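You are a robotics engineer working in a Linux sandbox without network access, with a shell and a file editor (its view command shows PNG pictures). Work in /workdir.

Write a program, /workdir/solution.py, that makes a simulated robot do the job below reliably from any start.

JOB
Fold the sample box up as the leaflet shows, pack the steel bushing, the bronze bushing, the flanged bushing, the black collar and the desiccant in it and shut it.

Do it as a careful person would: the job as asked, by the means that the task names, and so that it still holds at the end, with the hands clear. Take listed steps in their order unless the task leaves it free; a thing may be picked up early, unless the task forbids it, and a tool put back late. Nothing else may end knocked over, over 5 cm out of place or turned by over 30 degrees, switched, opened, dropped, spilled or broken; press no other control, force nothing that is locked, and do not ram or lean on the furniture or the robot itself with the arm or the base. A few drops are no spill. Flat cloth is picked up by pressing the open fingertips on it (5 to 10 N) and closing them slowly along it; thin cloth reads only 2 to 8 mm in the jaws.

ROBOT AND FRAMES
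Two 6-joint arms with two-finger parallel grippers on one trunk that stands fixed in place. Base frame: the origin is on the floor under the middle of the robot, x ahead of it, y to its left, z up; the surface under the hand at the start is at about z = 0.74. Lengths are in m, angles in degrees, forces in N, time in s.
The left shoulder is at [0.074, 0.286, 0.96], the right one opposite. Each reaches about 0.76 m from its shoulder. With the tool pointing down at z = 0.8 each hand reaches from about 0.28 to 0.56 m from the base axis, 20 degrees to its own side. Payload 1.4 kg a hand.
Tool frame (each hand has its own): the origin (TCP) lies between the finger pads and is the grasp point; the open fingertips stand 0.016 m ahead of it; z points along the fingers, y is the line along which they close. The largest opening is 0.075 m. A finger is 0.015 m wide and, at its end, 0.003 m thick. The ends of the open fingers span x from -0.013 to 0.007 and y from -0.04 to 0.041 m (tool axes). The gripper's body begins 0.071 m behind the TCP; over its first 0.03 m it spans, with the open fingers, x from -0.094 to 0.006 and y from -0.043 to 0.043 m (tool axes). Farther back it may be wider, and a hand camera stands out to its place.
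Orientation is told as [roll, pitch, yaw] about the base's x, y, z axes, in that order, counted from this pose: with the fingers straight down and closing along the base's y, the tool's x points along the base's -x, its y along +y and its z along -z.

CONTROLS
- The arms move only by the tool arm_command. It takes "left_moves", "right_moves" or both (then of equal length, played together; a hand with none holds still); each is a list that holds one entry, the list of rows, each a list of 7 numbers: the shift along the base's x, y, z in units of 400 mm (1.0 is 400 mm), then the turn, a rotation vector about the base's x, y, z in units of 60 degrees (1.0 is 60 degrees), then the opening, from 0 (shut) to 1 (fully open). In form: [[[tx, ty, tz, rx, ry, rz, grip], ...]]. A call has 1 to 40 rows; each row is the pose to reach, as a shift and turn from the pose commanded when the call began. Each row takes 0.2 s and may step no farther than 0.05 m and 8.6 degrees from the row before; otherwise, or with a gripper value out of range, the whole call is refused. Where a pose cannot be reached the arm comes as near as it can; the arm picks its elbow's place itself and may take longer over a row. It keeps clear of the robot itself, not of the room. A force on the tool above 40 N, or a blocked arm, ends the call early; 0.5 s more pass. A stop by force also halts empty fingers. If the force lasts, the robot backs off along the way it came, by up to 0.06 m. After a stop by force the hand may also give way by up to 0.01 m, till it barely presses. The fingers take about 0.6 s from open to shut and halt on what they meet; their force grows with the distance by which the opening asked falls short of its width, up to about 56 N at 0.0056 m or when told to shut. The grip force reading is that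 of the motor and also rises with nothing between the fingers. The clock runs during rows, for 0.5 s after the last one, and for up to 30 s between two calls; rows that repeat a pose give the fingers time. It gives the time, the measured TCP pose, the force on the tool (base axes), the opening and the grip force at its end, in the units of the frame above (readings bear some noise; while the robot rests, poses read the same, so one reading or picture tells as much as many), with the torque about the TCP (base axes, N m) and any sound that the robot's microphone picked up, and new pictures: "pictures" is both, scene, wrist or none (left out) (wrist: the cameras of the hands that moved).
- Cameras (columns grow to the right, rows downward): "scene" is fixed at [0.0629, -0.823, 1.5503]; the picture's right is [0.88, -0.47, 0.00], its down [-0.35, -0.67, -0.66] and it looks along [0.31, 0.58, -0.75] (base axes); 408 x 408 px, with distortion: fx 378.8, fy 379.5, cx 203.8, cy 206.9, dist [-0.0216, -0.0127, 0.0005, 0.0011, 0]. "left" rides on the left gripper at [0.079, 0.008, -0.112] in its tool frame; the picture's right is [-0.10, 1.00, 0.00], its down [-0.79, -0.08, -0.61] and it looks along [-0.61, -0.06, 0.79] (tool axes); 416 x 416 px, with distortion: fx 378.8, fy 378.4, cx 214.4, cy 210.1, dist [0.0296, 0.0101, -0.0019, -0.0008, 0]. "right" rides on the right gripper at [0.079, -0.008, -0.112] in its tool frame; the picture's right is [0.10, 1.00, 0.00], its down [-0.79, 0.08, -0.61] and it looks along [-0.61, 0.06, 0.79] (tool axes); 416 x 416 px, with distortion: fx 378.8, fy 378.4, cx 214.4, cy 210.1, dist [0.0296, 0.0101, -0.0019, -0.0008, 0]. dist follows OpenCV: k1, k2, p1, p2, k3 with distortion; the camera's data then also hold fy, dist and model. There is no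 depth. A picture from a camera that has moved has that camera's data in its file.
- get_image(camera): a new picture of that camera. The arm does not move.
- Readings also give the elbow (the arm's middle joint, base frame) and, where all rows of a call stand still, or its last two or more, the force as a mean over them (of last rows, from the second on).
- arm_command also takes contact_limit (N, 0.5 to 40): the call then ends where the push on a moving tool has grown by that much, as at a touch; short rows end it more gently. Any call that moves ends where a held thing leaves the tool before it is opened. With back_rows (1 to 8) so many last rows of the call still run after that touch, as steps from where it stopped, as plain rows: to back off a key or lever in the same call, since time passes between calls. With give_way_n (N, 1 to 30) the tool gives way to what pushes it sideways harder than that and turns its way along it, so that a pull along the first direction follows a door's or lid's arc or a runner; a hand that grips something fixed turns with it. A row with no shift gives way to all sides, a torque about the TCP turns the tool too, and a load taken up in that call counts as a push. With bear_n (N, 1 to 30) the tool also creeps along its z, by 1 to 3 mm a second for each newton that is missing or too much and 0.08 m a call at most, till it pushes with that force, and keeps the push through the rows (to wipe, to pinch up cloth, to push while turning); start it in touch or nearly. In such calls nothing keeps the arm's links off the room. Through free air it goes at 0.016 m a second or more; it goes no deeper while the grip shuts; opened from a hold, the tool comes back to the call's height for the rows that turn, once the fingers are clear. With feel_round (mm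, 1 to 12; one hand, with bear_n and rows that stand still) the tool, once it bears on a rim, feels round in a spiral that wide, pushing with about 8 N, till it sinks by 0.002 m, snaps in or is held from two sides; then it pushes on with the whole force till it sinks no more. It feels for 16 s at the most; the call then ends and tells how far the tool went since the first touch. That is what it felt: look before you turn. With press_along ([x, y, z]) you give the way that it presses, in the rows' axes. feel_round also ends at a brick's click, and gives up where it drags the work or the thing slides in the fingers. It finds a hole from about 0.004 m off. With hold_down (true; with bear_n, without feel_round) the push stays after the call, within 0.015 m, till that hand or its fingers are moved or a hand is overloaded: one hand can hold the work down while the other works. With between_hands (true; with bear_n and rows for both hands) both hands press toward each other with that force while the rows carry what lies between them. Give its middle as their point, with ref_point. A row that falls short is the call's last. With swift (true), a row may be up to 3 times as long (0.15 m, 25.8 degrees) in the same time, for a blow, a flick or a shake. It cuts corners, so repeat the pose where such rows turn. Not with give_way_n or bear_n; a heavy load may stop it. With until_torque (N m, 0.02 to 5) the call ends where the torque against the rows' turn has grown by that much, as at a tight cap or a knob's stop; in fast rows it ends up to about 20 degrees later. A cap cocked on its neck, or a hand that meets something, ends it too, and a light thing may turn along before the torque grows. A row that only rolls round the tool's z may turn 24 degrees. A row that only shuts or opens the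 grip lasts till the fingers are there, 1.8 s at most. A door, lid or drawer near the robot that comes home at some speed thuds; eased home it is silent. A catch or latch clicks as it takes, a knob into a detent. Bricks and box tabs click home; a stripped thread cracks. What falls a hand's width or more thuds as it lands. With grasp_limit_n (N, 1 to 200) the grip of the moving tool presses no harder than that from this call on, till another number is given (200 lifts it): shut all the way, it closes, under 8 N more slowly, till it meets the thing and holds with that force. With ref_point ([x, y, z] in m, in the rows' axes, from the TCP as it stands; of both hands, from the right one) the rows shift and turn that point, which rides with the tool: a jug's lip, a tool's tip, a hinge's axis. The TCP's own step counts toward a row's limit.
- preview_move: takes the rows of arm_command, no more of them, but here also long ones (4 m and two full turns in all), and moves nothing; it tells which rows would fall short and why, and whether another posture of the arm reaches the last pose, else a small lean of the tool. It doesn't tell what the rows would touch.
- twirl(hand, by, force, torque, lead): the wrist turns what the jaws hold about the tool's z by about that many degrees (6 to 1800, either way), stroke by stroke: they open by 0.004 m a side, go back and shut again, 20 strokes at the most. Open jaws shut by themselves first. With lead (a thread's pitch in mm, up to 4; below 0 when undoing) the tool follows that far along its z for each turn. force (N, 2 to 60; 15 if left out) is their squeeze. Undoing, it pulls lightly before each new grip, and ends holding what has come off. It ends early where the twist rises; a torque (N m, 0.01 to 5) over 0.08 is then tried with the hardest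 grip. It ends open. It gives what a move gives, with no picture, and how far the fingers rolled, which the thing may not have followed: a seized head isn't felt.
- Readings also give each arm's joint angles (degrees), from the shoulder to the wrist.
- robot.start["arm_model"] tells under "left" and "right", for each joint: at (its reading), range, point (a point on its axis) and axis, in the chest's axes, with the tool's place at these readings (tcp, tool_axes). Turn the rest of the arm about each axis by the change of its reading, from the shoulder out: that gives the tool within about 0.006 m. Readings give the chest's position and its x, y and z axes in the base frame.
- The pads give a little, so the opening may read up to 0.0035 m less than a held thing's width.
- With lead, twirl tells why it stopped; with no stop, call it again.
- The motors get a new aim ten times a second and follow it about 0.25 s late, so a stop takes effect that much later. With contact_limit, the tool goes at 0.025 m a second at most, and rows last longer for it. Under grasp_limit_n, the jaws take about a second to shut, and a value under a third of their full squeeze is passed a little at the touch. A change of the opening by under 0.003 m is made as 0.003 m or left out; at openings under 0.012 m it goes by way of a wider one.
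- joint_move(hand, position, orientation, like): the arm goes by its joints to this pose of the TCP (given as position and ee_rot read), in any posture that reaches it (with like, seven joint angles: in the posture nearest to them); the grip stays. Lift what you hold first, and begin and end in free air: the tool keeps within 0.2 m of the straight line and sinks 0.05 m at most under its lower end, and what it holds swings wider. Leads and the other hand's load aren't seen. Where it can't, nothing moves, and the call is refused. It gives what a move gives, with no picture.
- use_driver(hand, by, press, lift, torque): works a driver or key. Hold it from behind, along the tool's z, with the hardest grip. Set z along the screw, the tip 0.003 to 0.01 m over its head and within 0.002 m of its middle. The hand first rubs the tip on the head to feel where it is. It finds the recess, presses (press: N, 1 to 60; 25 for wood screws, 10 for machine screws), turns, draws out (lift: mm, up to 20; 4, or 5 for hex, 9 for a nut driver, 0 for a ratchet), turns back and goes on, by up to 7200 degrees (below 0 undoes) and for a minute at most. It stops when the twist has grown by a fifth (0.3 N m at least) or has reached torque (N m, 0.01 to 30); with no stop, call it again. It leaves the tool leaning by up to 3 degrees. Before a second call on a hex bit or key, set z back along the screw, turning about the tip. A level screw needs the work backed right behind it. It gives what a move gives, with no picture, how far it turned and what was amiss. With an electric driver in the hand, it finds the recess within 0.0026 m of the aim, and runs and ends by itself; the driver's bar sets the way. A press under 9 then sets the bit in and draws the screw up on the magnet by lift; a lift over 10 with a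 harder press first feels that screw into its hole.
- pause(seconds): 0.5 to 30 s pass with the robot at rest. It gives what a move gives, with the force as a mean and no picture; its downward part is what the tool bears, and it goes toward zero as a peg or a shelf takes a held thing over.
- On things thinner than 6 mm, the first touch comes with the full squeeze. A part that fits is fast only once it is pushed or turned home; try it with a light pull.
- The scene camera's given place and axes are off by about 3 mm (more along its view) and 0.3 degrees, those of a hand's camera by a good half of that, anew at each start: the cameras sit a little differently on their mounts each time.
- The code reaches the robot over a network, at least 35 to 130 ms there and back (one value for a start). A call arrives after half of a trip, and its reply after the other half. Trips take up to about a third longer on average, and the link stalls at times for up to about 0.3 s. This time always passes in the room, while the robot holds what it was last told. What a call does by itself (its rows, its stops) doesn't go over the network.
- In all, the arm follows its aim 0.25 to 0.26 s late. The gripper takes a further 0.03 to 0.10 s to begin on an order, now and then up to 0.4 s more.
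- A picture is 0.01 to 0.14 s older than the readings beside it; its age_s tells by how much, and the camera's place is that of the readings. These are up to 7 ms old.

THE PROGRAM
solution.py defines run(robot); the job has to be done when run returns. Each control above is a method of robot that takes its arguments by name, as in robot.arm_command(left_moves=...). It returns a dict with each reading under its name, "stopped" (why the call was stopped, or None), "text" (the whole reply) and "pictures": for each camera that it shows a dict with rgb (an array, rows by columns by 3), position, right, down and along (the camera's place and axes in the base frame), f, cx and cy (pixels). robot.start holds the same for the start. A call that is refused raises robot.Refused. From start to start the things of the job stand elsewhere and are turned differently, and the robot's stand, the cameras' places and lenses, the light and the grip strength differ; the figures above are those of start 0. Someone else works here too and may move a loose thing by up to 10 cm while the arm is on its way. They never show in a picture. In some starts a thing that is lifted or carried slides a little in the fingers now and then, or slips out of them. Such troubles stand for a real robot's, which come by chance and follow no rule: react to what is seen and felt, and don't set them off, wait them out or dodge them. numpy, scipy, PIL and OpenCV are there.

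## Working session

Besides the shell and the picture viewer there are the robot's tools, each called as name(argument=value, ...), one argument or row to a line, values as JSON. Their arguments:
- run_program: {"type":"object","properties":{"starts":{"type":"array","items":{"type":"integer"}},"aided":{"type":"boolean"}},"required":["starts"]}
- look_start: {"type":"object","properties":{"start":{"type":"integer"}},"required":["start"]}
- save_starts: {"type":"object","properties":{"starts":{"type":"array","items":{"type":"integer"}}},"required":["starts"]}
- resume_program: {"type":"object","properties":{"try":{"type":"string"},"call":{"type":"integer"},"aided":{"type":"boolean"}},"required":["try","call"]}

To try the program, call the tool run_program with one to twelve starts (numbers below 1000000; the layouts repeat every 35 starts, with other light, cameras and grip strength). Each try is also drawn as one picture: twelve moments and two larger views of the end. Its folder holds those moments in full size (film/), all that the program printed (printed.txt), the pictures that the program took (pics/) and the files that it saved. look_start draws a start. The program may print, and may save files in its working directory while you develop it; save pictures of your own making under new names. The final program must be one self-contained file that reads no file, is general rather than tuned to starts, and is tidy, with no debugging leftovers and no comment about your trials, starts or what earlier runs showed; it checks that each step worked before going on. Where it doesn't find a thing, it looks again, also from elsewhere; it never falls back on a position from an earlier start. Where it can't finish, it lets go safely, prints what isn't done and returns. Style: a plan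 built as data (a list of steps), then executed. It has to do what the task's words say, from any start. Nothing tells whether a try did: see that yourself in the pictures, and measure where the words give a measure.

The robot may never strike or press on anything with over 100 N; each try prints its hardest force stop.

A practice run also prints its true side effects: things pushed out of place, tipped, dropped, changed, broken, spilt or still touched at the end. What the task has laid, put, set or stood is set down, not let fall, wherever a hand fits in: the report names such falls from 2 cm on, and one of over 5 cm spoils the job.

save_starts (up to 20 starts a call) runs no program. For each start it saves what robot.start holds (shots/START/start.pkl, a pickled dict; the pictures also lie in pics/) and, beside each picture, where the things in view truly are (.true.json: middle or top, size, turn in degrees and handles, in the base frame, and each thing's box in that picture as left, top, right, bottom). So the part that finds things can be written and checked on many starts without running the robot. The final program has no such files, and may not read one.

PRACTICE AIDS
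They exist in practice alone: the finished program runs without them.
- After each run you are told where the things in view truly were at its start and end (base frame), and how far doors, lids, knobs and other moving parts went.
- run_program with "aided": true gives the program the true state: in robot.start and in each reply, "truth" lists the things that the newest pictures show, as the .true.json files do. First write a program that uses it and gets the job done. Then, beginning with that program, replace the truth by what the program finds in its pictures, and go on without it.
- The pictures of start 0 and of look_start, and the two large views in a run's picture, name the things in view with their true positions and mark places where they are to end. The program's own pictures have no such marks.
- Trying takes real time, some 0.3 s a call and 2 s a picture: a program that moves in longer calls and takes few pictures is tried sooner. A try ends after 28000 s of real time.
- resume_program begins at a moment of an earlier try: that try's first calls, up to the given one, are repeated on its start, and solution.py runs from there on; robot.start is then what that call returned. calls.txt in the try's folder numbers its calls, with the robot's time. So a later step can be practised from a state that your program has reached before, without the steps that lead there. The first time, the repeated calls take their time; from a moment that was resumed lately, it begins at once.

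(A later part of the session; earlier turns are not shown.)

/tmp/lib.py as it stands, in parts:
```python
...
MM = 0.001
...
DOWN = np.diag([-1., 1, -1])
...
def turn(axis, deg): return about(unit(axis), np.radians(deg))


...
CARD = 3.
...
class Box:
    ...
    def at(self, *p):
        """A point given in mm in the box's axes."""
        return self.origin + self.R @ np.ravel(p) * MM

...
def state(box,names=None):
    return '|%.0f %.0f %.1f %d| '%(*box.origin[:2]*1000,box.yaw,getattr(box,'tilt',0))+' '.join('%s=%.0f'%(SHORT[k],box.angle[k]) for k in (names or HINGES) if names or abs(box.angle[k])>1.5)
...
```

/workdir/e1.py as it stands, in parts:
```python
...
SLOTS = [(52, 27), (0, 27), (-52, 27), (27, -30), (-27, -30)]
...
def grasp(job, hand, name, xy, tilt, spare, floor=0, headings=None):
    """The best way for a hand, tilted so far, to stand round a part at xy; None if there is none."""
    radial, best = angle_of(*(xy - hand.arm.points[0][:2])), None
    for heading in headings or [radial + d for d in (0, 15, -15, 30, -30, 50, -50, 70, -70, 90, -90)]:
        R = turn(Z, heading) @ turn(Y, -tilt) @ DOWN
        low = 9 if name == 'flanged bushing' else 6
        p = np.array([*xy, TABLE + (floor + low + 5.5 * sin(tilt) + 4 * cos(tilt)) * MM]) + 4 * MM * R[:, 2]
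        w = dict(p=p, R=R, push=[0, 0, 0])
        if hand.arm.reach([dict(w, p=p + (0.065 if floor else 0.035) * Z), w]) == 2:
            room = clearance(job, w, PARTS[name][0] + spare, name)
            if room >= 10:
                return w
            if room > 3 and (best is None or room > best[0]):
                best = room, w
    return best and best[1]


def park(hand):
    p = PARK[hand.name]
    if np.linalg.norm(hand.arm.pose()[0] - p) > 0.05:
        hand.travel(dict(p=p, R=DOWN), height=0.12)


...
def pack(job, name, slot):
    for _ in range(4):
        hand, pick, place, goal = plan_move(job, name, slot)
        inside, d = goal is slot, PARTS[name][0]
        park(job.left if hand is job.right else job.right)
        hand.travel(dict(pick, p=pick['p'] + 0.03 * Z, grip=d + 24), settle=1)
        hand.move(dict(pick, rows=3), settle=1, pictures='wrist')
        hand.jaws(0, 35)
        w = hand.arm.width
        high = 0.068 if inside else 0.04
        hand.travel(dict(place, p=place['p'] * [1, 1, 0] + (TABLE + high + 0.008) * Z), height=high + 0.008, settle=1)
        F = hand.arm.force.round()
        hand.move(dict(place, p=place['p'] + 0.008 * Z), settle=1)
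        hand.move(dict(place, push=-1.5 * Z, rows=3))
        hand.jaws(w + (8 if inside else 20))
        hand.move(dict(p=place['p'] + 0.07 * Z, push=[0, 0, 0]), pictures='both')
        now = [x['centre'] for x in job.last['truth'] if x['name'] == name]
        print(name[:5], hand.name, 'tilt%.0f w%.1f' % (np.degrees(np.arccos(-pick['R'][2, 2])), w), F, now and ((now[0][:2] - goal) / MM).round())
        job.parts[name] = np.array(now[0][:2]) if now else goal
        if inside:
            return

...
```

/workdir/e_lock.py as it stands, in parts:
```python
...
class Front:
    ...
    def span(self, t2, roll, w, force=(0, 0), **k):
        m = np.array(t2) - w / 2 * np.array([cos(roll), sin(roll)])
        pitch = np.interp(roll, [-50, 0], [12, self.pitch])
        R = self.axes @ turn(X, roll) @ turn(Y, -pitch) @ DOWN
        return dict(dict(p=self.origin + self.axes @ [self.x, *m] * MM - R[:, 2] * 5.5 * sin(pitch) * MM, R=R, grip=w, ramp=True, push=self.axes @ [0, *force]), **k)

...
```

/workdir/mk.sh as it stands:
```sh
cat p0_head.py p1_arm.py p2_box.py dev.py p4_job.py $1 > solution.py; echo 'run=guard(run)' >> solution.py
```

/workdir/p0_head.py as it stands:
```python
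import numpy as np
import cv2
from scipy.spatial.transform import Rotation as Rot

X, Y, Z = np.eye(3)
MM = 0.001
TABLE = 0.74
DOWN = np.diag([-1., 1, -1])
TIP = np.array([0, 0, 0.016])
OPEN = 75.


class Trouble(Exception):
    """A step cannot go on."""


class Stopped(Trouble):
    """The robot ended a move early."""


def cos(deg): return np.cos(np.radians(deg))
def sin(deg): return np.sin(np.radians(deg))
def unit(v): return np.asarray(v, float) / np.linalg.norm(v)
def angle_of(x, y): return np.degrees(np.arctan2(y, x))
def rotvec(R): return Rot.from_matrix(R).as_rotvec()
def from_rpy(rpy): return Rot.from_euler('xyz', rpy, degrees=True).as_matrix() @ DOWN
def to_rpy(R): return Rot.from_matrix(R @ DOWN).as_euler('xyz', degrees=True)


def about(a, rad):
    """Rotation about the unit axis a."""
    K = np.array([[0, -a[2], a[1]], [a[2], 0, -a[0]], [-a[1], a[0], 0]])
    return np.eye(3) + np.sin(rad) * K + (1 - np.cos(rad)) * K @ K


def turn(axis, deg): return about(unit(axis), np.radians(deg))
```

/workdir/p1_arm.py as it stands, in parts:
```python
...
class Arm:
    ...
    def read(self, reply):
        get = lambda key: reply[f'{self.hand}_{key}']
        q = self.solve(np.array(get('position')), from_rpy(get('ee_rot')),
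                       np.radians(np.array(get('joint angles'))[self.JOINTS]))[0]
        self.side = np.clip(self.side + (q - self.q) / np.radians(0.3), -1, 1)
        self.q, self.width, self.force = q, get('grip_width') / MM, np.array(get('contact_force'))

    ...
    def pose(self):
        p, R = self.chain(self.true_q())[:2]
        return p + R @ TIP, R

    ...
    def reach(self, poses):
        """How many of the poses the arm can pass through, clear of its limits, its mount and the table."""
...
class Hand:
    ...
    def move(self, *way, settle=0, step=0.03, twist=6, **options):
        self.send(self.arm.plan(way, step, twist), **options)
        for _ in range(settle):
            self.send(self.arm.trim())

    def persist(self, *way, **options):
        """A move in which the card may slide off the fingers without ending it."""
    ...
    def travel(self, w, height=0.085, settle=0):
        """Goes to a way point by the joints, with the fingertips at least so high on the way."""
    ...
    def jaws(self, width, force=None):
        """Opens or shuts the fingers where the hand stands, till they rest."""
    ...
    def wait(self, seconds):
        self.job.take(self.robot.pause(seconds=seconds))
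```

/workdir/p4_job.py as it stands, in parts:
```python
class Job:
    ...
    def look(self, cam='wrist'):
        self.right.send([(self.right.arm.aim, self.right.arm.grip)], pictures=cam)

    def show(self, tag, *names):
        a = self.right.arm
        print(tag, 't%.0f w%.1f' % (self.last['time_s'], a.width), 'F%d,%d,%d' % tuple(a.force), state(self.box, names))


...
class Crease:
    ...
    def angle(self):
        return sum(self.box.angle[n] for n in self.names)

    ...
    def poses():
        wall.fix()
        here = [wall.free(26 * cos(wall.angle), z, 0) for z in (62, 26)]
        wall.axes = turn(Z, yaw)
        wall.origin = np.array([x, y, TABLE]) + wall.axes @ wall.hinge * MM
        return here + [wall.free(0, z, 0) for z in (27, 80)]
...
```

```bash
cd /workdir && ls runs | tail -5; tail -3 runs/069_start18/calls.txt | cut -c1-200; ls runs/069_start18 runs/069_start18/film; cat vis0.py camutil.py truthutil.py mont.py
```

```text
065_start18
066_start18
067_start18
068_start18
069_start18
557 1185.7 s arm_command
558 1187.1 s arm_command
559 1189.7 s arm_command
runs/069_start18:
calls.txt
film
film.png
pics
printed.txt
solution.py

runs/069_start18/film:
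00_804s.png
01_887s.png
02_894s.png
03_924s.png
04_974s.png
05_1037s.png
06_1039s.png
07_1079s.png
08_1097s.png
09_1141s.png
10_1162s.png
11_1190s.png
import numpy as np, cv2
from scipy.spatial.transform import Rotation as Rot
HALF=np.array([(0,181.5),(35,181.5),(38,185),(68,185),(71,181.5),(91.5,181.5),(94,135.4),(94,128.6),(96.5,128.6),(96.5,81.6),(99,81.6),(99,136.5),(131,136.5),(142,118),(142,78.2),(143.8,78.2),
 (143.8,-78.2),(142,-78.2),(142,-114),(131,-131.5),(99,-131.5),(99,-81.6),(96.5,-81.6),(96.5,-128.8),(92,-128.8),(92,-134),(110,-146),(122,-161),(130,-179),(130,-259),(92,-275),(92,-281.5),(88,-281.5),(75,-320),(0,-320)],float)
OUT=np.vstack([HALF[1:-1],(HALF*[-1,1])[::-1][1:-1]])
SLOTS=[np.array([(35,72.5),(71,72.5),(71,77),(35,77)],float),np.array([(-71,72.5),(-35,72.5),(-35,77),(-71,77)],float)]
class Cam:
    def __init__(s,c):
        s.rgb=c['rgb'];s.p=np.array(c['position'],float);s.R=Rot.from_matrix(np.array([c['right'],c['down'],c['along']],float).T).as_matrix()
        s.K=np.array([[c['f'],0,c['cx']],[0,c['fy'],c['cy']],[0,0,1.]]);s.D=np.array(c['dist'],float)
    def pix(s,Q):
        D=s.D;z=np.maximum(Q[:,2],1e-3);x=Q[:,0]/z;y=Q[:,1]/z;r=np.minimum(x*x+y*y,2);k=1+D[0]*r+D[1]*r*r
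        return np.stack([s.K[0,0]*(x*k+2*D[2]*x*y+D[3]*(r+2*x*x))+s.K[0,2],s.K[1,1]*(y*k+D[2]*(r+2*y*y)+2*D[3]*x*y)+s.K[1,2]],1)
    def proj(s,P,p=None,R=None):
        return s.pix((np.asarray(P,float).reshape(-1,3)-(s.p if p is None else p))@(s.R if R is None else R))
    def rays(s,uv):
        x=cv2.undistortPoints(np.asarray(uv,float).reshape(-1,1,2),s.K,s.D).reshape(-1,2);return np.c_[x,np.ones(len(x))]
def finger_mask(cam,tp,tR,w,grow=12):
    m=np.zeros(cam.rgb.shape[:2],np.uint8)
    lv=[(0.016,-0.006,0.0025),(-0.006,-0.022,0.006),(-0.04,-0.047,0.02),(-0.066,-0.094,0.022)]
    parts=[[(x,y,z) for x in(-0.094,0.007) for y in(-0.06,0.06) for z in(-0.064,-0.09)]]
    for sg in(1,-1):
        for a,b in zip(lv,lv[1:]):
            parts.append([(x,sg*(w/2+y),z) for z,x0,t in(a,b) for x in(x0,0.007) for y in(0,t)])
    for P in parts:
        uv=cam.proj(tp+np.array(P)@tR.T); cv2.fillConvexPoly(m,cv2.convexHull(np.round(uv).astype(np.int32)),1)
    return cv2.dilate(m,np.ones((2*grow+1,)*2,np.uint8))>0
def samp(im,uv): return cv2.remap(im,uv[...,0].astype(np.float32).reshape(len(uv),-1),uv[...,1].astype(np.float32).reshape(len(uv),-1),cv2.INTER_LINEAR,borderMode=cv2.BORDER_REPLICATE).reshape(uv.shape[:-1])
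_T={}
def template(sig):
    if sig not in _T:
        m=np.zeros((900,700),np.float32);cv2.fillPoly(m,[np.round(OUT+[350,500]).astype(np.int32)],1)
        _T[sig]=cv2.GaussianBlur(m,(0,0),sig)
    return _T[sig]
def move(p,R,x,c):
    Q=Rot.from_rotvec(x[3:]).as_matrix();return c+Q@(p-c)+x[:3],Q@R
def warm(rgb):
    f=cv2.GaussianBlur(rgb.astype(np.float32),(0,0),0.7);return (f[...,0]-f[...,2]),(f[...,0]-f[...,2])/(f.sum(2)/3+15)
def coarse(cam,p,R,c,fm,prior):
    n=warm(cam.rgb)[1];M=np.clip((n-0.15)/0.1,0,1).astype(np.float32);ok=(~fm).astype(np.float32)
    g=np.mgrid[4:412:6,4:412:6].reshape(2,-1).T[:,::-1];g=g[~fm[g[:,1],g[:,0]]];d=cam.rays(g);x=np.zeros(6)
    def T(x,sig):
        a,B=move(p,R,x,c);D=d@B.T;P=a+D*((0.003-a[2])/np.minimum(D[:,2],-0.05))[:,None]
        return samp(template(sig),P[:,:2]*1000+[350,500])
    for sig in(16,8,4,2):
        s=sig*379/250;m=(cv2.GaussianBlur(M*ok,(0,0),s)/(cv2.GaussianBlur(ok,(0,0),s)+1e-6))[g[:,1],g[:,0]]
        for it in range(6):
            t=T(x,sig);J=np.stack([(T(x+e,sig)-T(x-e,sig))/(2*e.sum()) for e in np.diag([1e-3]*3+[4e-3]*3)],1)
            r=m-t;w=1/(1+(r/0.4)**2)/1.0
            x=x+np.linalg.solve((J.T*w)@J+np.diag(prior**-2.),(J.T*w)@r-x/prior**2)
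    return move(p,R,x,c),np.mean(np.abs(r)>0.5)
def edge_pts(step=3):
    P=[];N=[]
    for poly in [OUT]+SLOTS:
        for a,b in zip(poly,np.roll(poly,-1,0)):
            L=np.linalg.norm(b-a)
            if L<4: continue
            t=(b-a)/L;k=max(1,int((L-3)/step))
            for s in (np.arange(k)+.5)/k*(L-3)+1.5: P.append(a+t*s);N.append([-t[1],t[0]])
    return np.c_[np.array(P)/1000,np.full(len(P),0.003)],np.c_[N,np.zeros(len(N))]
EP,EN=edge_pts()
def fine(cam,p,R,c,fm,prior):
    W=warm(cam.rgb)[0];x=np.zeros(6);H,Wd=W.shape
    for rng in(10,6,3,3,2):
        f=lambda x,P=EP:cam.proj(P,*move(p,R,x,c))
        uv=f(x);tg=f(x,EP+np.cross(EN,[0,0,1e-3]))-uv;n=np.c_[tg[:,1],-tg[:,0]];n/=np.linalg.norm(n,axis=1)[:,None]+1e-12
        n*=np.sign(np.sum(n*(f(x,EP+EN*1e-3)-uv),1))[:,None]
        ok=(uv>3).all(1)&(uv<Wd-4).all(1);ok[ok]=~fm[uv[ok,1].astype(int),uv[ok,0].astype(int)]
        s=np.arange(-rng-1,rng+1.01,0.5);pr=samp(W,uv[ok][:,None]+n[ok][:,None]*s[None,:,None]);g=pr[:,:-2]-pr[:,2:]
        k=np.clip(np.argmax(g*np.exp(-.5*(s[1:-1]/(rng*1.2))**2),1),1,g.shape[1]-2);i=np.arange(len(k));a,b,cc=g[i,k-1],g[i,k],g[i,k+1]
        off=s[1:-1][k]+0.5*np.clip(0.5*(a-cc)/np.minimum(a-2*b+cc,-1e-6),-1,1);good=b>5
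        J=np.stack([np.sum((f(x+e)-uv)*n,1)[ok]/1e-5 for e in np.eye(6)*1e-5],1);dx=np.zeros(6)
        for it in range(5):
            r=off-J@dx;w=good/(1+(r/(rng/4))**2)/4
            A=(J.T*w)@J+np.diag(prior**-2.);dx=np.linalg.solve(A,(J.T*w)@off-x/prior**2)
        x=x+dx
    return move(p,R,x,c),dict(n=int(good.sum()),of=int(ok.sum()),rms=float(np.median(np.abs(r[good]))) if good.any() else 9,cov=np.linalg.inv(A),idx=np.where(ok)[0][good],res=r[good],uv=(uv[ok]+n[ok]*off[:,None])[good],nrm=n[ok][good])
def overlay(cam,p,R,col=(255,0,0),im=None):
    im=cv2.resize(cam.rgb,None,fx=2,fy=2,interpolation=cv2.INTER_CUBIC) if im is None else im
    for u in cam.proj(EP,p,R):
        if (np.abs(u)<1000).all(): cv2.circle(im,tuple(np.round(u*2+.5).astype(int)),1,col,-1)
    return im
import json,numpy as np,cv2
def load(png):
    c=json.load(open(png[:-4]+'.json')); c['rgb']=cv2.imread(png)[:,:,::-1].copy(); return c
def KD(c): return np.array([[c['f'],0,c['cx']],[0,c['fy'],c['cy']],[0,0,1.]]),np.array(c['dist'],float)
def proj(c,P):
    K,D=KD(c); R=np.array([c['right'],c['down'],c['along']]); Q=(np.asarray(P,float).reshape(-1,3)-np.array(c['position']))@R.T
    x=Q[:,0]/Q[:,2];y=Q[:,1]/Q[:,2];r=x*x+y*y;k=1+D[0]*r+D[1]*r*r
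    u=x*k+2*D[2]*x*y+D[3]*(r+2*x*x);v=y*k+D[2]*(r+2*y*y)+2*D[3]*x*y
    o=np.stack([K[0,0]*u+K[0,2],K[1,1]*v+K[1,2]],1); o[(Q[:,2]<0.01)|(r>1.5)]=-1e4
    return o
def rect(c,o,ex,ey,w,h,res):
    u,v=np.meshgrid(np.arange(w),np.arange(h)); P=np.array(o)+res*(u[...,None]*np.array(ex)+v[...,None]*np.array(ey))
    m=proj(c,P).reshape(h,w,2).astype(np.float32); return cv2.remap(c['rgb'],m[...,0],m[...,1],cv2.INTER_CUBIC)
def grid(im,step,x0,y0,dx,dy):
    im=im.copy()
    for k,u in enumerate(range(0,im.shape[1],step)):
        im[:,u]=im[:,u]*0.6+np.array([0,100,100]);cv2.putText(im,str(x0+k*dx),(u+1,10),0,0.35,(255,0,0))
    for k,v in enumerate(range(0,im.shape[0],step)):
        im[v]=im[v]*0.6+np.array([0,100,100]);cv2.putText(im,str(y0+k*dy),(1,v-1),0,0.35,(255,0,0))
    return im
import json,numpy as np
def truth_pose(things):
    d={x['name']:x for x in things}; c=np.array(d['sample box']['centre'])
    A=[];B=[]
    M={'back wall':[0,-.1053],'front wall':[0,.1053],'right side':[-.1202,0],'left side':[.1202,0],'wall top':[0,.1322],'inner wall':[0,.1585],'right back ear':[-.12,-.1047],'right front ear':[-.12,.1074],'left front ear':[.12,.1074],'left back ear':[.12,-.1047],'lid':[0,-.2051],'right lid wing':[-.1101,-.2083]}
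    A.append([0,0]);B.append(c[:2])
    for k,v in M.items():
        if 'sample box '+k in d: A.append(v);B.append(d['sample box '+k]['centre'][:2])
    A=np.array(A)@[1,1j];B=np.array(B)@[1,1j]
    r=np.sum((B-B.mean())*np.conj(A-A.mean()));r/=abs(r);t=B.mean()-r*A.mean()
    return np.array([t.real,t.imag]),np.angle(r)
def start_things(s):
    out={}
    for c in('scene','left','right'):
        for x in json.load(open(f'shots/{s}/pics/000_{c}.true.json'))['things']: out[x['name']]=x
    return list(out.values())
import sys
from PIL import Image, ImageDraw
def mont(files,out,cols=4,scale=1.0,labels=None):
    ims=[Image.open(f).convert('RGB') for f in files]
    w=int(max(i.width for i in ims)*scale);h=int(max(i.height for i in ims)*scale)
    rows=(len(ims)+cols-1)//cols
    M=Image.new('RGB',(w*cols,h*rows))
    for k,i in enumerate(ims):
        i=i.resize((int(i.width*scale),int(i.height*scale)),Image.LANCZOS)
        ImageDraw.Draw(i).text((3,3),labels[k] if labels else files[k][-28:],fill=(255,255,0))
        M.paste(i,(w*(k%cols),h*(k//cols)))
    M.save(out)
if __name__=='__main__':
    mont(sys.argv[4:],sys.argv[1],int(sys.argv[2]),float(sys.argv[3]))
```

View /workdir/start0/pics/000_scene.png

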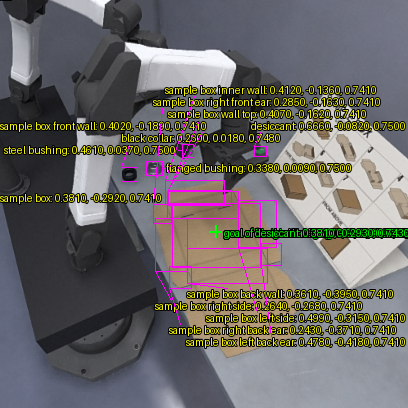

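View /workdir/runs/069_start18/film/11_1190s.png

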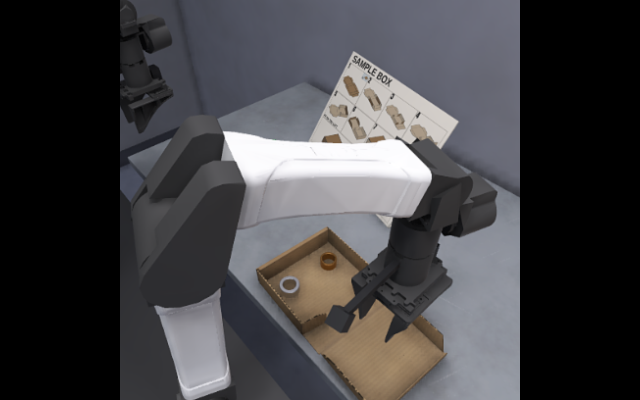

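```bash
cd /workdir && python3 - <<'E'
s=open('e_pack.py').read()
s=s.replace("(0.065 if floor else 0.035) * Z","(0.065 if hand is job.right else 0.04) * Z")
s=s.replace("grip=d + 24), settle=1)","grip=d + 24), height=0.075 if hand is job.right else 0.05, settle=1)")
open('e_pack.py','w').write(s)
E
cat e_pack.py > e1.py; cat >> e1.py <<'E'

def run(robot):
    job=Job(robot,ns=89,fs=89,top=89,nfe=90,ffe=90,fr=89,nbe=82,fbe=80,nw=83,fw=83,fl=83,**{'in':90}); box=job.box
    job.parts={'flanged bushing':np.array([.555,.176]),'black collar':np.array([.534,.37]),'desiccant':np.array([.618,.286]),'steel bushing':box.at(-52,27,0)[:2],'bronze bushing':box.at(52,27,0)[:2]}
    job.look('both'); job.show('start')
    for name,slot in zip(('flanged bushing','black collar','desiccant'),(3,4,1)):
        pack(job,name,box.at(*SLOTS[slot],0)[:2])
    park(job.left); job.look('both'); job.show('packed')
E
sh mk.sh e1.py
```

```text
(no output)
```

resume_program(
  try="069_start18",
  call=559,
  aided=true,
)

```text
start 18: the program ran to its end; ended at 1332 s after 98 calls; force stops 0; side effects: none; picture: runs/070_start18/film.png
truly, at the start (base frame, m): sample box middle [0.44, -0.05, 0.741], turned 172.0 degrees; steel bushing middle [0.452, 0.182, 0.75], turned -140.0 degrees; sample box inside top [0.439, -0.052, 0.743], turned 172.0 degrees; bronze bushing middle [0.378, 0.263, 0.75], turned -98.0 degrees; flanged bushing middle [0.555, 0.176, 0.75], turned 108.0 degrees; black collar middle [0.534, 0.37, 0.748], turned 83.0 degrees; desiccant middle [0.618, 0.286, 0.75], turned -32.0 degrees; sample box right side middle [0.321, -0.034, 0.741], turned to 0.0 degrees (shut 90.0, open 0.0); sample box right front ear middle [0.336, 0.073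, 0.741], turned to -0.0 degrees (shut 90.0, open 0.0); sample box right back ear middle [0.306, -0.137, 0.741], turned to 0.0 degrees (shut 90.0, open 0.0); sample box inner wall middle [0.461, 0.107, 0.741], turned to 0.0 degrees (shut 90.0, open 0.0); sample box front wall middle [0.454, 0.054, 0.741], turned to -0.0 degrees (shut 90.0, open 0.0); sample box wall top middle [0.458, 0.081, 0.741], turned to -0.0 degrees (shut 90.0, open 0.0); sample box back wall middle [0.425, -0.154, 0.741], turned to -0.0 degrees (shut 90.0, open 0.0); sample box right lid wing middle [0.302, -0.241, 0.741], turned to 0.0 degrees (shut 90.0, open 0.0); sample box lid middle [0.411, -0.253, 0.741], turned to 0.0 degrees (shut 90.0, open 0.0)
truly, at the end (base frame, m): sample box middle [0.382, -0.18, 0.741], turned 176.0 degrees; steel bushing middle [0.328, -0.154, 0.753], turned 143.0 degrees; sample box inside top [0.382, -0.182, 0.743], turned 176.0 degrees; bronze bushing middle [0.437, -0.16, 0.753], turned 174.0 degrees; flanged bushing middle [0.405, -0.214, 0.753], turned -56.0 degrees; black collar middle [0.35, -0.21, 0.751], turned -35.0 degrees; desiccant middle [0.38, -0.157, 0.753], turned -125.0 degrees; sample box wall top middle [0.387, -0.102, 0.789], turned to 88.3 degrees (shut 90.0, open 0.0); sample box inner wall middle [0.387, -0.106, 0.766], turned to 90.8 degrees (shut 90.0, open 0.0); sample box front wall middle [0.387, -0.099, 0.765], turned to 89.4 degrees (shut 90.0, open 0.0); sample box right side middle [0.285, -0.174, 0.765], turned to 89.1 degrees (shut 90.0, open 0.0); sample box left side middle [0.479, -0.187, 0.765], turned to 89.1 degrees (shut 90.0, open 0.0); sample box right back ear middle [0.306, -0.257, 0.765], turned to 82.1 degrees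 (shut 90.0, open 0.0); sample box left back ear middle [0.447, -0.268, 0.765], turned to 79.3 degrees (shut 90.0, open 0.0); sample box back wall middle [0.375, -0.285, 0.742], turned to 0.0 degrees (shut 90.0, open 0.0); sample box lid middle [0.368, -0.385, 0.742], turned to -0.0 degrees (shut 90.0, open 0.0)
truly, parts that move: sample box right side turns from 90 (shut) to 0 (open) degrees: 0 at the start, 0 to 89.2 on the way, 89.1 at the end; sample box right front ear turns from 90 (shut) to 0 (open) degrees: -0 at the start, -0 to 89.6 on the way, 89.6 at the end; sample box right back ear turns from 90 (shut) to 0 (open) degrees: 0 at the start, 0 to 82.4 on the way, 82.1 at the end; sample box inner wall turns from 90 (shut) to 0 (open) degrees: 0 at the start, 0 to 90.8 on the way, 90.8 at the end; sample box front wall turns from 90 (shut) to 0 (open) degrees: -0 at the start, -0 to 89.4 on the way, 89.4 at the end; sample box wall top turns from 90 (shut) to 0 (open) degrees: -0 at the start, -0 to 88.7 on the way, 88.3 at the end; sample box back wall turns from 90 (shut) to 0 (open) degrees: -0 at the start, -0.2 to 0.1 on the way, 0 at the end; sample box right lid wing turns from 90 (shut) to 0 (open) degrees: 0 at the start, 0 to 139.9 on the way, 83 at the end
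start t1192 w45.2 F-1,1,-2 |382 -180 -3.8 0| fr=89 top=88 in=91 fl=83 ns=89 nfe=90 nbe=82 nw=83 fs=89 ffe=90 fbe=79 fw=83
flang left tilt0 w35.5 [ 1. -1. -3.] [-1. -3.]
flang right tilt0 w35.1 [-0. -0. -4.] [-2. -2.]
black left tilt0 w46.4 [-1. -0. -4.] [0. 0.]
black right tilt0 w46.0 [ 0.  0. -4.] [-3. -1.]
desic left tilt20 w36.3 [ 4. -3. -2.] [-5.  4.]
desic right tilt0 w36.7 [-0.  0. -2.] [-4. -4.]
packed t1332 w44.5 F0,0,-2 |382 -180 -3.7 0| fr=89 top=88 in=91 fl=83 ns=89 nfe=90 nbe=82 nw=83 fs=89 ffe=90 fbe=79 fw=83
```

```bash
cd /workdir && tail -1 runs/070_start18/calls.txt && cat > e_lid.py <<'E'
LN=('back','lid','flap','near wing','far wing','near back ear','far back ear','front')
class Lid:
    def __init__(self, job, x=-20):
        self.job, self.hand, self.box, self.x, self.pitch = job, job.right, job.box, x, 0

    def rep(self, tag):
        f=lambda a:(self.box.R.T@(a.pose()[0]-self.box.origin)/MM).round().astype(int)
        print(tag,f(self.hand.arm),self.hand.arm.force.round().astype(int),state(self.box,LN))

    def choose(self, poses):
        best = []
        for self.pitch in (0, 10, 20, -10, 30):
            best.append((self.hand.arm.reach(poses()), -len(best), self.pitch))
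        n, _, self.pitch = max(best)
        print('reach', n, len(poses()), self.pitch)
        return n

    def tool(self, roll):
        return self.box.R @ turn(X, roll) @ turn(Y, -self.pitch) @ DOWN

    def on_flap(self, back, lid, flap, up=0, force=0):
        frames = self.box.frames(back=back, lid=lid, flap=flap)
        R, t = frames['flap']
        return dict(p=R @ np.array([self.x, -281.5 - 21 - up, CARD / 2]) * MM + t, R=self.tool(90 - back - lid - flap), push=force * frames['lid'][0][:, 2])

    def behind(self, back, lid, s, off, roll, force=0):
        R, t = self.box.frames(back=back, lid=lid)['lid']
        return dict(p=R @ np.array([self.x, -128.8 - s, -off]) * MM + t, R=self.tool(roll), push=force * R[:, 2], at=0)

    def lift(self):
        hand = self.hand
        arc = lambda: [self.on_flap(b, 0.15 * b, 84, 0, min(1.5, b / 10)) for b in np.arange(0, 53, 4)]
        self.choose(lambda: [self.on_flap(0, 0, 84, 50)] + arc())
        hand.travel(dict(self.on_flap(0, 0, 84, 30), grip=34), settle=1)
        hand.move(self.on_flap(0, 0, 84), settle=1)
        hand.jaws(0, 30); self.rep('pinch')
        way = arc()
        hand.persist(*way, pictures='both'); hand.wait(8); self.rep('top')
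        hand.persist(*way[:5:-1]); hand.jaws(34)
        hand.move(self.on_flap(22, 2, 84, 45), pictures='both'); self.rep('free')

    def swing(self):
        hand, b0 = self.hand, self.box.angle['back']
        roll = lambda a: np.interp(a, [20, 90, 150], [38, 28, 20])
        path = [(b, 0.15 * b) for b in np.linspace(b0, 90, 9)] + [(90, l) for l in np.arange(20, 66, 5)]
        arc = lambda: [self.behind(b, l, np.interp(l, [20, 70], [125, 100]), 2, roll(b + l), min(1.5, (b - b0) / 15)) for b, l in path]
        first = lambda: self.behind(b0, 0, 172, 24, roll(0))
        self.choose(lambda: [dict(first(), p=first()['p'] + 0.08 * Z), first()] + arc())
        hand.travel(dict(first(), p=first()['p'] + 0.02 * Z - 0.01 * Y, grip=0), height=0.14)
        hand.move(first(), self.behind(b0, 0, 135, 20, roll(0)), pictures='both'); self.rep('under')
        way = arc()
        for i, j in ((0, 5), (5, 9), (9, 13), (13, 15), (15, 17), (17, 19)):
            hand.persist(*way[i:j], pictures='both'); self.rep('%d %d' % path[j - 1])
E
cat e_pack.py e_lid.py > e1.py; cat >> e1.py <<'E'

def run(robot):
    job=Job(robot,ns=89,fs=89,top=89,nfe=90,ffe=90,fr=89,nbe=82,fbe=80,nw=83,fw=83,fl=83,**{'in':90}); box=job.box
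    lid=Lid(job); lid.lift(); lid.swing()
E
sh mk.sh e1.py
```

```text
657 1332.4 s arm_command
```

resume_program(
  try="070_start18",
  call=657,
  aided=true,
)

```text
start 18: the program ran to its end; ended at 1359 s after 13 calls; force stops 0; side effects: none; picture: runs/071_start18/film.png
truly, at the start (base frame, m): sample box middle [0.44, -0.05, 0.741], turned 172.0 degrees; steel bushing middle [0.452, 0.182, 0.75], turned -140.0 degrees; sample box inside top [0.439, -0.052, 0.743], turned 172.0 degrees; bronze bushing middle [0.378, 0.263, 0.75], turned -98.0 degrees; flanged bushing middle [0.555, 0.176, 0.75], turned 108.0 degrees; black collar middle [0.534, 0.37, 0.748], turned 83.0 degrees; desiccant middle [0.618, 0.286, 0.75], turned -32.0 degrees; sample box right side middle [0.321, -0.034, 0.741], turned to 0.0 degrees (shut 90.0, open 0.0); sample box right front ear middle [0.336, 0.073, 0.741], turned to -0.0 degrees (shut 90.0, open 0.0); sample box right back ear middle [0.306, -0.137, 0.741], turned to 0.0 degrees (shut 90.0, open 0.0); sample box inner wall middle [0.461, 0.107, 0.741], turned to 0.0 degrees (shut 90.0, open 0.0); sample box front wall middle [0.454, 0.054, 0.741], turned to -0.0 degrees (shut 90.0, open 0.0); sample box wall top middle [0.458, 0.081, 0.741], turned to -0.0 degrees (shut 90.0, open 0.0); sample box back wall middle [0.425, -0.154, 0.741], turned to -0.0 degrees (shut 90.0, open 0.0); sample box right lid wing middle [0.302, -0.241, 0.741], turned to 0.0 degrees (shut 90.0, open 0.0); sample box lid middle [0.411, -0.253, 0.741], turned to 0.0 degrees (shut 90.0, open 0.0)
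truly, at the end (base frame, m): sample box middle [0.379, -0.177, 0.741], turned 176.0 degrees; steel bushing middle [0.326, -0.15, 0.753], turned 142.0 degrees; sample box inside top [0.379, -0.178, 0.743], turned 176.0 degrees; bronze bushing middle [0.434, -0.158, 0.753], turned 174.0 degrees; flanged bushing middle [0.402, -0.211, 0.753], turned -57.0 degrees; black collar middle [0.347, -0.207, 0.751], turned -36.0 degrees; desiccant middle [0.378, -0.155, 0.753], turned -126.0 degrees; sample box lid flap middle [0.359, -0.439, 0.83], turned to 78.9 degrees (shut 90.0, open 0.0); sample box lid middle [0.364, -0.374, 0.779], turned to 17.9 degrees (shut 90.0, open 0.0); sample box right lid wing middle [0.27, -0.362, 0.797], turned to 83.0 degrees (shut 90.0, open 0.0); sample box left lid wing middle [0.458, -0.377, 0.797], turned to 82.8 degrees (shut 90.0, open 0.0); sample box back wall middle [0.371, -0.281, 0.744], turned to 6.9 degrees (shut 90.0, open 0.0); sample box right back ear middle [0.302, -0.253, 0.765], turned to 82.1 degrees (shut 90.0, open 0.0); sample box left back ear middle [0.443, -0.264, 0.765], turned to 80.6 degrees (shut 90.0, open 0.0); sample box right side middle [0.283, -0.169, 0.765], turned to 89.1 degrees (shut 90.0, open 0.0); sample box left side middle [0.476, -0.184, 0.765], turned to 89.0 degrees (shut 90.0, open 0.0)
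truly, parts that move: sample box right side turns from 90 (shut) to 0 (open) degrees: 0 at the start, 0 to 89.1 on the way, 89.1 at the end; sample box right front ear turns from 90 (shut) to 0 (open) degrees: -0 at the start, -0 to -0 on the way, -0 at the end; sample box right back ear turns from 90 (shut) to 0 (open) degrees: 0 at the start, 0 to 82.1 on the way, 82.1 at the end; sample box inner wall turns from 90 (shut) to 0 (open) degrees: 0 at the start, 0 to 90.8 on the way, 90.8 at the end; sample box front wall turns from 90 (shut) to 0 (open) degrees: -0 at the start, -0 to 89.4 on the way, 89.4 at the end; sample box wall top turns from 90 (shut) to 0 (open) degrees: -0 at the start, -0 to 88.3 on the way, 88.3 at the end; sample box back wall turns from 90 (shut) to 0 (open) degrees: -0 at the start, -0 to 23.2 on the way, 6.9 at the end; sample box right lid wing turns from 90 (shut) to 0 (open) degrees: 0 at the start, 0 to 83 on the way, 83 at the end
reach 15 15 0
pinch [ -15 -288   23] [ 0 -2  1] |382 -179 -3.8 0| bk=0 lid=0 fl=84 nw=83 fw=83 nbe=82 fbe=79 fr=89
top [ -12 -171  176] [-4 -2 -1] |378 -173 -5.3 1| bk=23 lid=42 fl=76 nw=83 fw=83 nbe=82 fbe=79 fr=89
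free [ -14 -245  148] [-2  0 -2] |379 -177 -4.4 0| bk=7 lid=18 fl=79 nw=83 fw=83 nbe=82 fbe=81 fr=89
reach 21 21 0
ERR the right arm does not reach [ 0.3 -0.5  0.9]
```

```bash
cd /workdir && tail -1 runs/071_start18/calls.txt && python3 - <<'E'
s=open('e_lid.py').read()
a=s.index("    def swing")
s=s[:a]+'''    def swing(self):
        hand, b0, l0, box = self.hand, self.box.angle['back'], self.box.angle['lid'], self.box
        roll = lambda a: np.interp(a, [20, 90, 150], [38, 28, 20])
        path = [(b, l0) for b in np.linspace(b0, 90, 9)] + [(90, l) for l in np.linspace(l0, 65, 11)[1:]]
        arc = lambda: [self.behind(b, l, np.interp(b, [b0, 90], [112, 132]) - np.interp(l, [l0, 70], [0, 25]), 2, roll(b + l), min(1.5, (b - b0) / 15)) for b, l in path]
        first = lambda: [dict(p=box.at(self.x, -300, 165), R=self.tool(0), grip=0), dict(p=box.at(self.x, -305, 110), R=self.tool(15)), self.behind(b0, l0, 165, 28, roll(0)), self.behind(b0, l0, 118, 20, roll(0))]
        self.choose(lambda: first() + arc())
        hand.move(*first(), pictures='both'); self.rep('under')
        way = arc()
        for i, j in ((0, 5), (5, 9), (9, 13), (13, 15), (15, 17), (17, 19)):
            hand.persist(*way[i:j], pictures='both'); self.rep('%d %d' % path[j - 1])
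'''
open('e_lid.py','w').write(s)
E
cat e_pack.py e_lid.py > e1.py; cat >> e1.py <<'E'

def run(robot):
    job=Job(robot,ns=89,fs=89,top=89,nfe=90,ffe=90,fr=89,nbe=82,fbe=80,nw=83,fw=83,fl=79,bk=7,lid=18,**{'in':90}); box=job.box
    lid=Lid(job); lid.swing()
E
sh mk.sh e1.py
```

```text
670 1359.0 s arm_command
```

resume_program(
  try="071_start18",
  call=670,
  aided=true,
)

```text
start 18: the program ran to its end; ended at 1372 s after 9 calls; force stops 0; side effects: none; picture: runs/072_start18/film.png
truly, at the start (base frame, m): sample box middle [0.44, -0.05, 0.741], turned 172.0 degrees; steel bushing middle [0.452, 0.182, 0.75], turned -140.0 degrees; sample box inside top [0.439, -0.052, 0.743], turned 172.0 degrees; bronze bushing middle [0.378, 0.263, 0.75], turned -98.0 degrees; flanged bushing middle [0.555, 0.176, 0.75], turned 108.0 degrees; black collar middle [0.534, 0.37, 0.748], turned 83.0 degrees; desiccant middle [0.618, 0.286, 0.75], turned -32.0 degrees; sample box right side middle [0.321, -0.034, 0.741], turned to 0.0 degrees (shut 90.0, open 0.0); sample box right front ear middle [0.336, 0.073, 0.741], turned to -0.0 degrees (shut 90.0, open 0.0); sample box right back ear middle [0.306, -0.137, 0.741], turned to 0.0 degrees (shut 90.0, open 0.0); sample box inner wall middle [0.461, 0.107, 0.741], turned to 0.0 degrees (shut 90.0, open 0.0); sample box front wall middle [0.454, 0.054, 0.741], turned to -0.0 degrees (shut 90.0, open 0.0); sample box wall top middle [0.458, 0.081, 0.741], turned to -0.0 degrees (shut 90.0, open 0.0); sample box back wall middle [0.425, -0.154, 0.741], turned to -0.0 degrees (shut 90.0, open 0.0); sample box right lid wing middle [0.302, -0.241, 0.741], turned to 0.0 degrees (shut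 90.0, open 0.0); sample box lid middle [0.411, -0.253, 0.741], turned to 0.0 degrees (shut 90.0, open 0.0)
truly, at the end (base frame, m): sample box middle [0.381, -0.163, 0.741], turned 177.0 degrees; steel bushing middle [0.327, -0.14, 0.753], turned 143.0 degrees; sample box inside top [0.381, -0.165, 0.743], turned 177.0 degrees; bronze bushing middle [0.435, -0.146, 0.753], turned 175.0 degrees; flanged bushing middle [0.404, -0.199, 0.753], turned -56.0 degrees; black collar middle [0.349, -0.196, 0.751], turned -35.0 degrees; desiccant middle [0.379, -0.143, 0.753], turned -124.0 degrees; sample box wall top middle [0.386, -0.085, 0.789], turned to 88.3 degrees (shut 90.0, open 0.0); sample box right side middle [0.284, -0.157, 0.765], turned to 89.1 degrees (shut 90.0, open 0.0); sample box inner wall middle [0.386, -0.088, 0.766], turned to 90.9 degrees (shut 90.0, open 0.0); sample box front wall middle [0.386, -0.081, 0.765], turned to 89.4 degrees (shut 90.0, open 0.0); sample box right back ear middle [0.306, -0.24, 0.765], turned to 82.1 degrees (shut 90.0, open 0.0); sample box left side middle [0.478, -0.169, 0.765], turned to 89.0 degrees (shut 90.0, open 0.0); sample box back wall middle [0.375, -0.268, 0.743], turned to 4.9 degrees (shut 90.0, open 0.0); sample box left back ear middle [0.447, -0.25, 0.765], turned to 80.6 degrees (shut 90.0, open 0.0); sample box lid middle [0.369, -0.358, 0.784], turned to 24.9 degrees (shut 90.0, open 0.0)
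truly, parts that move: sample box right side turns from 90 (shut) to 0 (open) degrees: 0 at the start, 0 to 89.1 on the way, 89.1 at the end; sample box right front ear turns from 90 (shut) to 0 (open) degrees: -0 at the start, -0 to -0 on the way, -0 at the end; sample box right back ear turns from 90 (shut) to 0 (open) degrees: 0 at the start, 0 to 82.1 on the way, 82.1 at the end; sample box inner wall turns from 90 (shut) to 0 (open) degrees: 0 at the start, 0 to 90.9 on the way, 90.9 at the end; sample box front wall turns from 90 (shut) to 0 (open) degrees: -0 at the start, -0 to 89.4 on the way, 89.4 at the end; sample box wall top turns from 90 (shut) to 0 (open) degrees: -0 at the start, -0 to 88.3 on the way, 88.3 at the end; sample box back wall turns from 90 (shut) to 0 (open) degrees: -0 at the start, -0 to 23.6 on the way, 4.9 at the end; sample box right lid wing turns from 90 (shut) to 0 (open) degrees: 0 at the start, 0 to 83 on the way, 83 at the end
reach 23 23 0
under [ -27 -248   38] [ 3 -3 -2] |380 -170 -3.9 0| bk=8 lid=22 fl=79 nw=83 fw=83 nbe=82 fbe=81 fr=89
48 17 [ -24 -171  147] [ 4 -3 -1] |381 -164 -3.5 0| bk=24 lid=49 fl=79 nw=83 fw=83 nbe=82 fbe=81 fr=89
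90 17 [-23 -48 176] [ 5 -1  2] |381 -163 -3.6 0| bk=5 lid=25 fl=79 nw=83 fw=83 nbe=82 fbe=81 fr=89
90 36 [-23 -16 146] [ 1 -1  2] |381 -163 -3.5 0| bk=5 lid=25 fl=79 nw=83 fw=83 nbe=82 fbe=81 fr=89
90 46 [-24  -4 130] [ 0 -1  1] |381 -163 -3.5 0| bk=5 lid=25 fl=79 nw=83 fw=83 nbe=82 fbe=81 fr=89
90 55 [-23   3 111] [ 1 -2  2] |381 -163 -3.5 0| bk=5 lid=25 fl=79 nw=83 fw=83 nbe=82 fbe=81 fr=89
90 65 [-24   7  93] [ 0 -2  2] |381 -163 -3.5 0| bk=5 lid=25 fl=79 nw=83 fw=83 nbe=82 fbe=81 fr=89
```

```bash
cd /workdir
python3 - <<'E'
s=open('e_lid.py').read()
a=s.index("    def swing")
s=s[:a]+'''    def backstop(self):
        left = self.job.left
        self.front = front = Front(self.job, x=-30, pitch=25)
        w = front.span((92, 35), -25, 32)
        left.travel(dict(w, p=w['p'] + 0.03 * Z), height=0.08, settle=1)
        left.move(w, settle=1)
        left.move(front.span((84, 38), -25, 16, rows=4), settle=1, pictures='both'); front.rep('stop')

    def on_back(self, back, roll, w=0, radius=40, off=2, force=0):
        R, t = self.box.frames(back=back)['back']
        tool = self.tool(roll)
        return dict(p=R @ np.array([self.x, -81.6 - radius, -off]) * MM + t + tool[:, 1] * w / 2 * MM, R=tool, push=force * R[:, 2], at=-w / 2, grip=w, ramp=True)

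    def swing(self):
        hand, b0, l0, box = self.hand, self.box.angle['back'], self.box.angle['lid'], self.box
        arc = lambda: [self.behind(b0 + (22 - b0) * f, l0 + (62 - l0) * f, 112, 2, 38, f) for f in np.linspace(0.15, 1, 7)]
        first = lambda: [dict(p=box.at(self.x, -300, 165), R=self.tool(0), grip=0), dict(p=box.at(self.x, -305, 110), R=self.tool(15)), self.behind(b0, l0, 165, 28, 38), self.behind(b0, l0, 118, 20, 38)]
        down = lambda: [self.behind(22, 60, 60, 8, 42), self.behind(22, 60, 10, 12, 45), self.on_back(15, 45, 0, 47, 5)]
        push = lambda: [self.on_back(b, 45, force=min(3, b / 12)) for b in np.arange(20, 91, 10)]
        self.choose(lambda: first() + arc() + down() + push())
        hand.move(*first(), pictures='both'); self.rep('under')
        hand.persist(*arc(), pictures='both'); self.rep('arc')
        hand.persist(*down(), pictures='both'); self.rep('down')
        way = push()
        for i in range(0, 8, 2):
            hand.persist(*[dict(w, rows=2) for w in way[i:i + 2]], pictures='both'); self.rep('push')
        hand.wait(8)
        hand.persist(*way[:2:-1], self.on_back(50, 45, 0, 40, 25), pictures='both'); self.rep('back')
'''
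open('e_lid.py','w').write(s)
E
cat e_lock.py e_pack.py e_lid.py > e1.py; cat >> e1.py <<'E'

def run(robot):
    job=Job(robot,ns=89,fs=89,top=89,nfe=90,ffe=90,fr=89,nbe=82,fbe=80,nw=83,fw=83,fl=79,bk=7,lid=18,**{'in':90}); box=job.box
    lid=Lid(job); lid.backstop(); lid.swing()
E
sh mk.sh e1.py
```

```text
(no output)
```

resume_program(
  try="071_start18",
  call=670,
  aided=true,
)

```text
start 18: the program ran to its end; ended at 1392 s after 17 calls; force stops 0; side effects: ship box front is still touched; ship box lid is still touched; picture: runs/073_start18/film.png
truly, at the start (base frame, m): sample box middle [0.44, -0.05, 0.741], turned 172.0 degrees; steel bushing middle [0.452, 0.182, 0.75], turned -140.0 degrees; sample box inside top [0.439, -0.052, 0.743], turned 172.0 degrees; bronze bushing middle [0.378, 0.263, 0.75], turned -98.0 degrees; flanged bushing middle [0.555, 0.176, 0.75], turned 108.0 degrees; black collar middle [0.534, 0.37, 0.748], turned 83.0 degrees; desiccant middle [0.618, 0.286, 0.75], turned -32.0 degrees; sample box right side middle [0.321, -0.034, 0.741], turned to 0.0 degrees (shut 90.0, open 0.0); sample box right front ear middle [0.336, 0.073, 0.741], turned to -0.0 degrees (shut 90.0, open 0.0); sample box right back ear middle [0.306, -0.137, 0.741], turned to 0.0 degrees (shut 90.0, open 0.0); sample box inner wall middle [0.461, 0.107, 0.741], turned to 0.0 degrees (shut 90.0, open 0.0); sample box front wall middle [0.454, 0.054, 0.741], turned to -0.0 degrees (shut 90.0, open 0.0); sample box wall top middle [0.458, 0.081, 0.741], turned to -0.0 degrees (shut 90.0, open 0.0); sample box back wall middle [0.425, -0.154, 0.741], turned to -0.0 degrees (shut 90.0, open 0.0); sample box right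 lid wing middle [0.302, -0.241, 0.741], turned to 0.0 degrees (shut 90.0, open 0.0); sample box lid middle [0.411, -0.253, 0.741], turned to 0.0 degrees (shut 90.0, open 0.0)
truly, at the end (base frame, m): sample box middle [0.383, -0.148, 0.741], turned 178.0 degrees; steel bushing middle [0.329, -0.126, 0.753], turned 144.0 degrees; sample box inside top [0.383, -0.15, 0.743], turned 178.0 degrees; bronze bushing middle [0.438, -0.13, 0.753], turned 176.0 degrees; flanged bushing middle [0.407, -0.184, 0.753], turned -55.0 degrees; black collar middle [0.352, -0.181, 0.751], turned -34.0 degrees; desiccant middle [0.381, -0.128, 0.753], turned -124.0 degrees; sample box wall top middle [0.386, -0.07, 0.789], turned to 86.9 degrees (shut 90.0, open 0.0); sample box right front ear middle [0.319, -0.067, 0.766], turned to 89.6 degrees (shut 90.0, open 0.0); sample box front wall middle [0.387, -0.067, 0.765], turned to 89.4 degrees (shut 90.0, open 0.0); sample box inner wall middle [0.386, -0.074, 0.766], turned to 92.2 degrees (shut 90.0, open 0.0); sample box back wall middle [0.379, -0.251, 0.753], turned to 28.6 degrees (shut 90.0, open 0.0); sample box lid middle [0.377, -0.299, 0.836], turned to 40.4 degrees (shut 90.0, open 0.0); sample box right side middle [0.286, -0.144, 0.765], turned to 89.0 degrees (shut 90.0, open 0.0); sample box right lid wing middle [0.284, -0.279, 0.845], turned to 82.9 degrees (shut 90.0, open 0.0); sample box left back ear middle [0.451, -0.233, 0.765], turned to 82.5 degrees (shut 90.0, open 0.0)
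truly, parts that move: sample box right side turns from 90 (shut) to 0 (open) degrees: 0 at the start, 0 to 89.1 on the way, 89 at the end; sample box right front ear turns from 90 (shut) to 0 (open) degrees: -0 at the start, -0 to 89.6 on the way, 89.6 at the end; sample box right back ear turns from 90 (shut) to 0 (open) degrees: 0 at the start, 0 to 84.7 on the way, 84.7 at the end; sample box inner wall turns from 90 (shut) to 0 (open) degrees: 0 at the start, 0 to 92.2 on the way, 92.2 at the end; sample box front wall turns from 90 (shut) to 0 (open) degrees: -0 at the start, -0 to 89.4 on the way, 89.4 at the end; sample box wall top turns from 90 (shut) to 0 (open) degrees: -0 at the start, -0 to 88.3 on the way, 86.9 at the end; sample box back wall turns from 90 (shut) to 0 (open) degrees: -0 at the start, -0 to 39.7 on the way, 28.6 at the end; sample box right lid wing turns from 90 (shut) to 0 (open) degrees: 0 at the start, 0 to 83 on the way, 82.9 at the end
stop [77 43] [75 42] w16 [ 2 -4 -1] |379 -178 -4.0 0| fr=89 top=88 in=91 ns=89 fs=89
reach 22 22 0
under [ -22 -242   36] [ 2 -3 -2] |379 -177 -4.2 0| bk=7 lid=23 fl=79 nw=83 fw=83 nbe=82 fbe=81 fr=89
arc [ -22 -144  126] [ 2 -4 -2] |379 -177 -4.2 0| bk=7 lid=58 fl=79 nw=83 fw=83 nbe=82 fbe=81 fr=89
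down [ -26 -131    7] [-1 -2  2] |380 -174 -4.6 0| bk=18 lid=50 fl=79 nw=83 fw=83 nbe=82 fbe=80 fr=89
push [ -25 -125   18] [ 2 -5 -5] |381 -169 -3.5 2| bk=23 lid=45 fl=79 nw=83 fw=83 nbe=82 fbe=80 fr=89
push [ -25 -122   29] [ 1 -6 -4] |381 -164 -3.5 5| bk=24 lid=41 fl=79 nw=83 fw=83 nbe=82 fbe=80 fr=89
push [ -25 -121   33] [ 3 -8 -3] |383 -157 -2.9 6| bk=25 lid=39 fl=79 nw=83 fw=83 nbe=82 fbe=80 fr=89
push [ -25 -120   34] [  2 -10  -3] |385 -148 -1.8 6| bk=28 lid=38 fl=79 nw=83 fw=83 nbe=82 fbe=80 fr=89
back [ -21 -126   15] [-4  0  2] |383 -148 -2.5 0| bk=29 lid=40 fl=79 nw=83 fw=83 nbe=85 fbe=83 fr=89
```

```bash
cd /workdir
cut -c1-150 runs/069_start18/printed.txt | grep -n -E "wings|bend|prise" ; grep -n -E " (10[0-9][0-9]|11[0-2][0-9])\." runs/069_start18/calls.txt | awk '{print $1,$2}' | tr '\n' ' ' | cut -c1-900
```

```text
2:bend 48 c1 p-8 30/26 61/9 86/2 88/2 90/2 lean 137 137/3 139/3 top 140 t941 w49.5 F0,-1,-1 |387 -187 -2.9 0| nw=83
3:prise c1 p0 46 17/45 23/44 8/32 8/32 8/32 8/32 t982 w74.9 F-5,0,0 |384 -185 -3.6 0| fw=8
4:bend 0 c1 p0 22/20 26/16 31/13 34/12 49/7 top 52 t1013 w49.5 F0,1,-1 |370 -186 -3.0 0| fw=27
5:bend 48 c-1 p0 80/4 86/2 86/2 88/2 89/2 lean 137 136/3 139/3 top 139 t1056 w50.3 F1,0,-1 |381 -186 -4.2 0| fw=83
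6:bend 48 c1 p0 51/15 85/3 86/2 87/2 89/2 lean 137 137/3 139/3 top 140 t1096 w49.9 F0,-1,-2 |382 -180 -3.9 0| fl=83
7:wings t1097 w49.9 F0,0,-3 |382 -180 -3.9 0| fr=89 top=88 in=91 fl=83 ns=89 nfe=90 nbe=82 nw=83 fs=89 ffe=90 fbe=79 fw=83
454:454 1010.2 455:455 1011.8 456:456 1012.6 457:457 1013.6 458:458 1019.6 459:459 1020.3 460:460 1021.5 461:461 1022.3 462:462 1026.5 463:463 1027.6 464:464 1028.8 465:465 1030.0 466:466 1031.1 467:467 1034.9 468:468 1035.9 469:469 1037.4 470:470 1038.8 471:471 1049.4 472:472 1053.6 473:473 1055.8 474:474 1056.5 475:475 1057.5 476:476 1061.5 477:477 1062.2 478:478 1063.4 479:479 1064.1 480:480 1067.1 481:481 1068.3 482:482 1069.5 483:483 1070.6 484:484 1071.8 485:485 1075.6 486:486 1076.7 487:487 1078.1 488:488 1079.5 489:489 1090.0 490:490 1093.8 491:491 1095.6 492:492 1096.4 493:493 1097.2 494:494 1098.5 495:495 1100.0 496:496 1102.8 497:497 1103.6 498:498 1104.8 499:499 1105.5 500:500 1107.1 501:501 1107.9 502:502 1108.8 503:503 1110.8 504:504 1111.7 505:505 1112.8 506:506 1113.6 507:507 1114.8 508:508 1115.7 509:509 1117.1 510:510 1118.1 511:511 1121.1 512:512 1125.1 513:513 1125.8 
```

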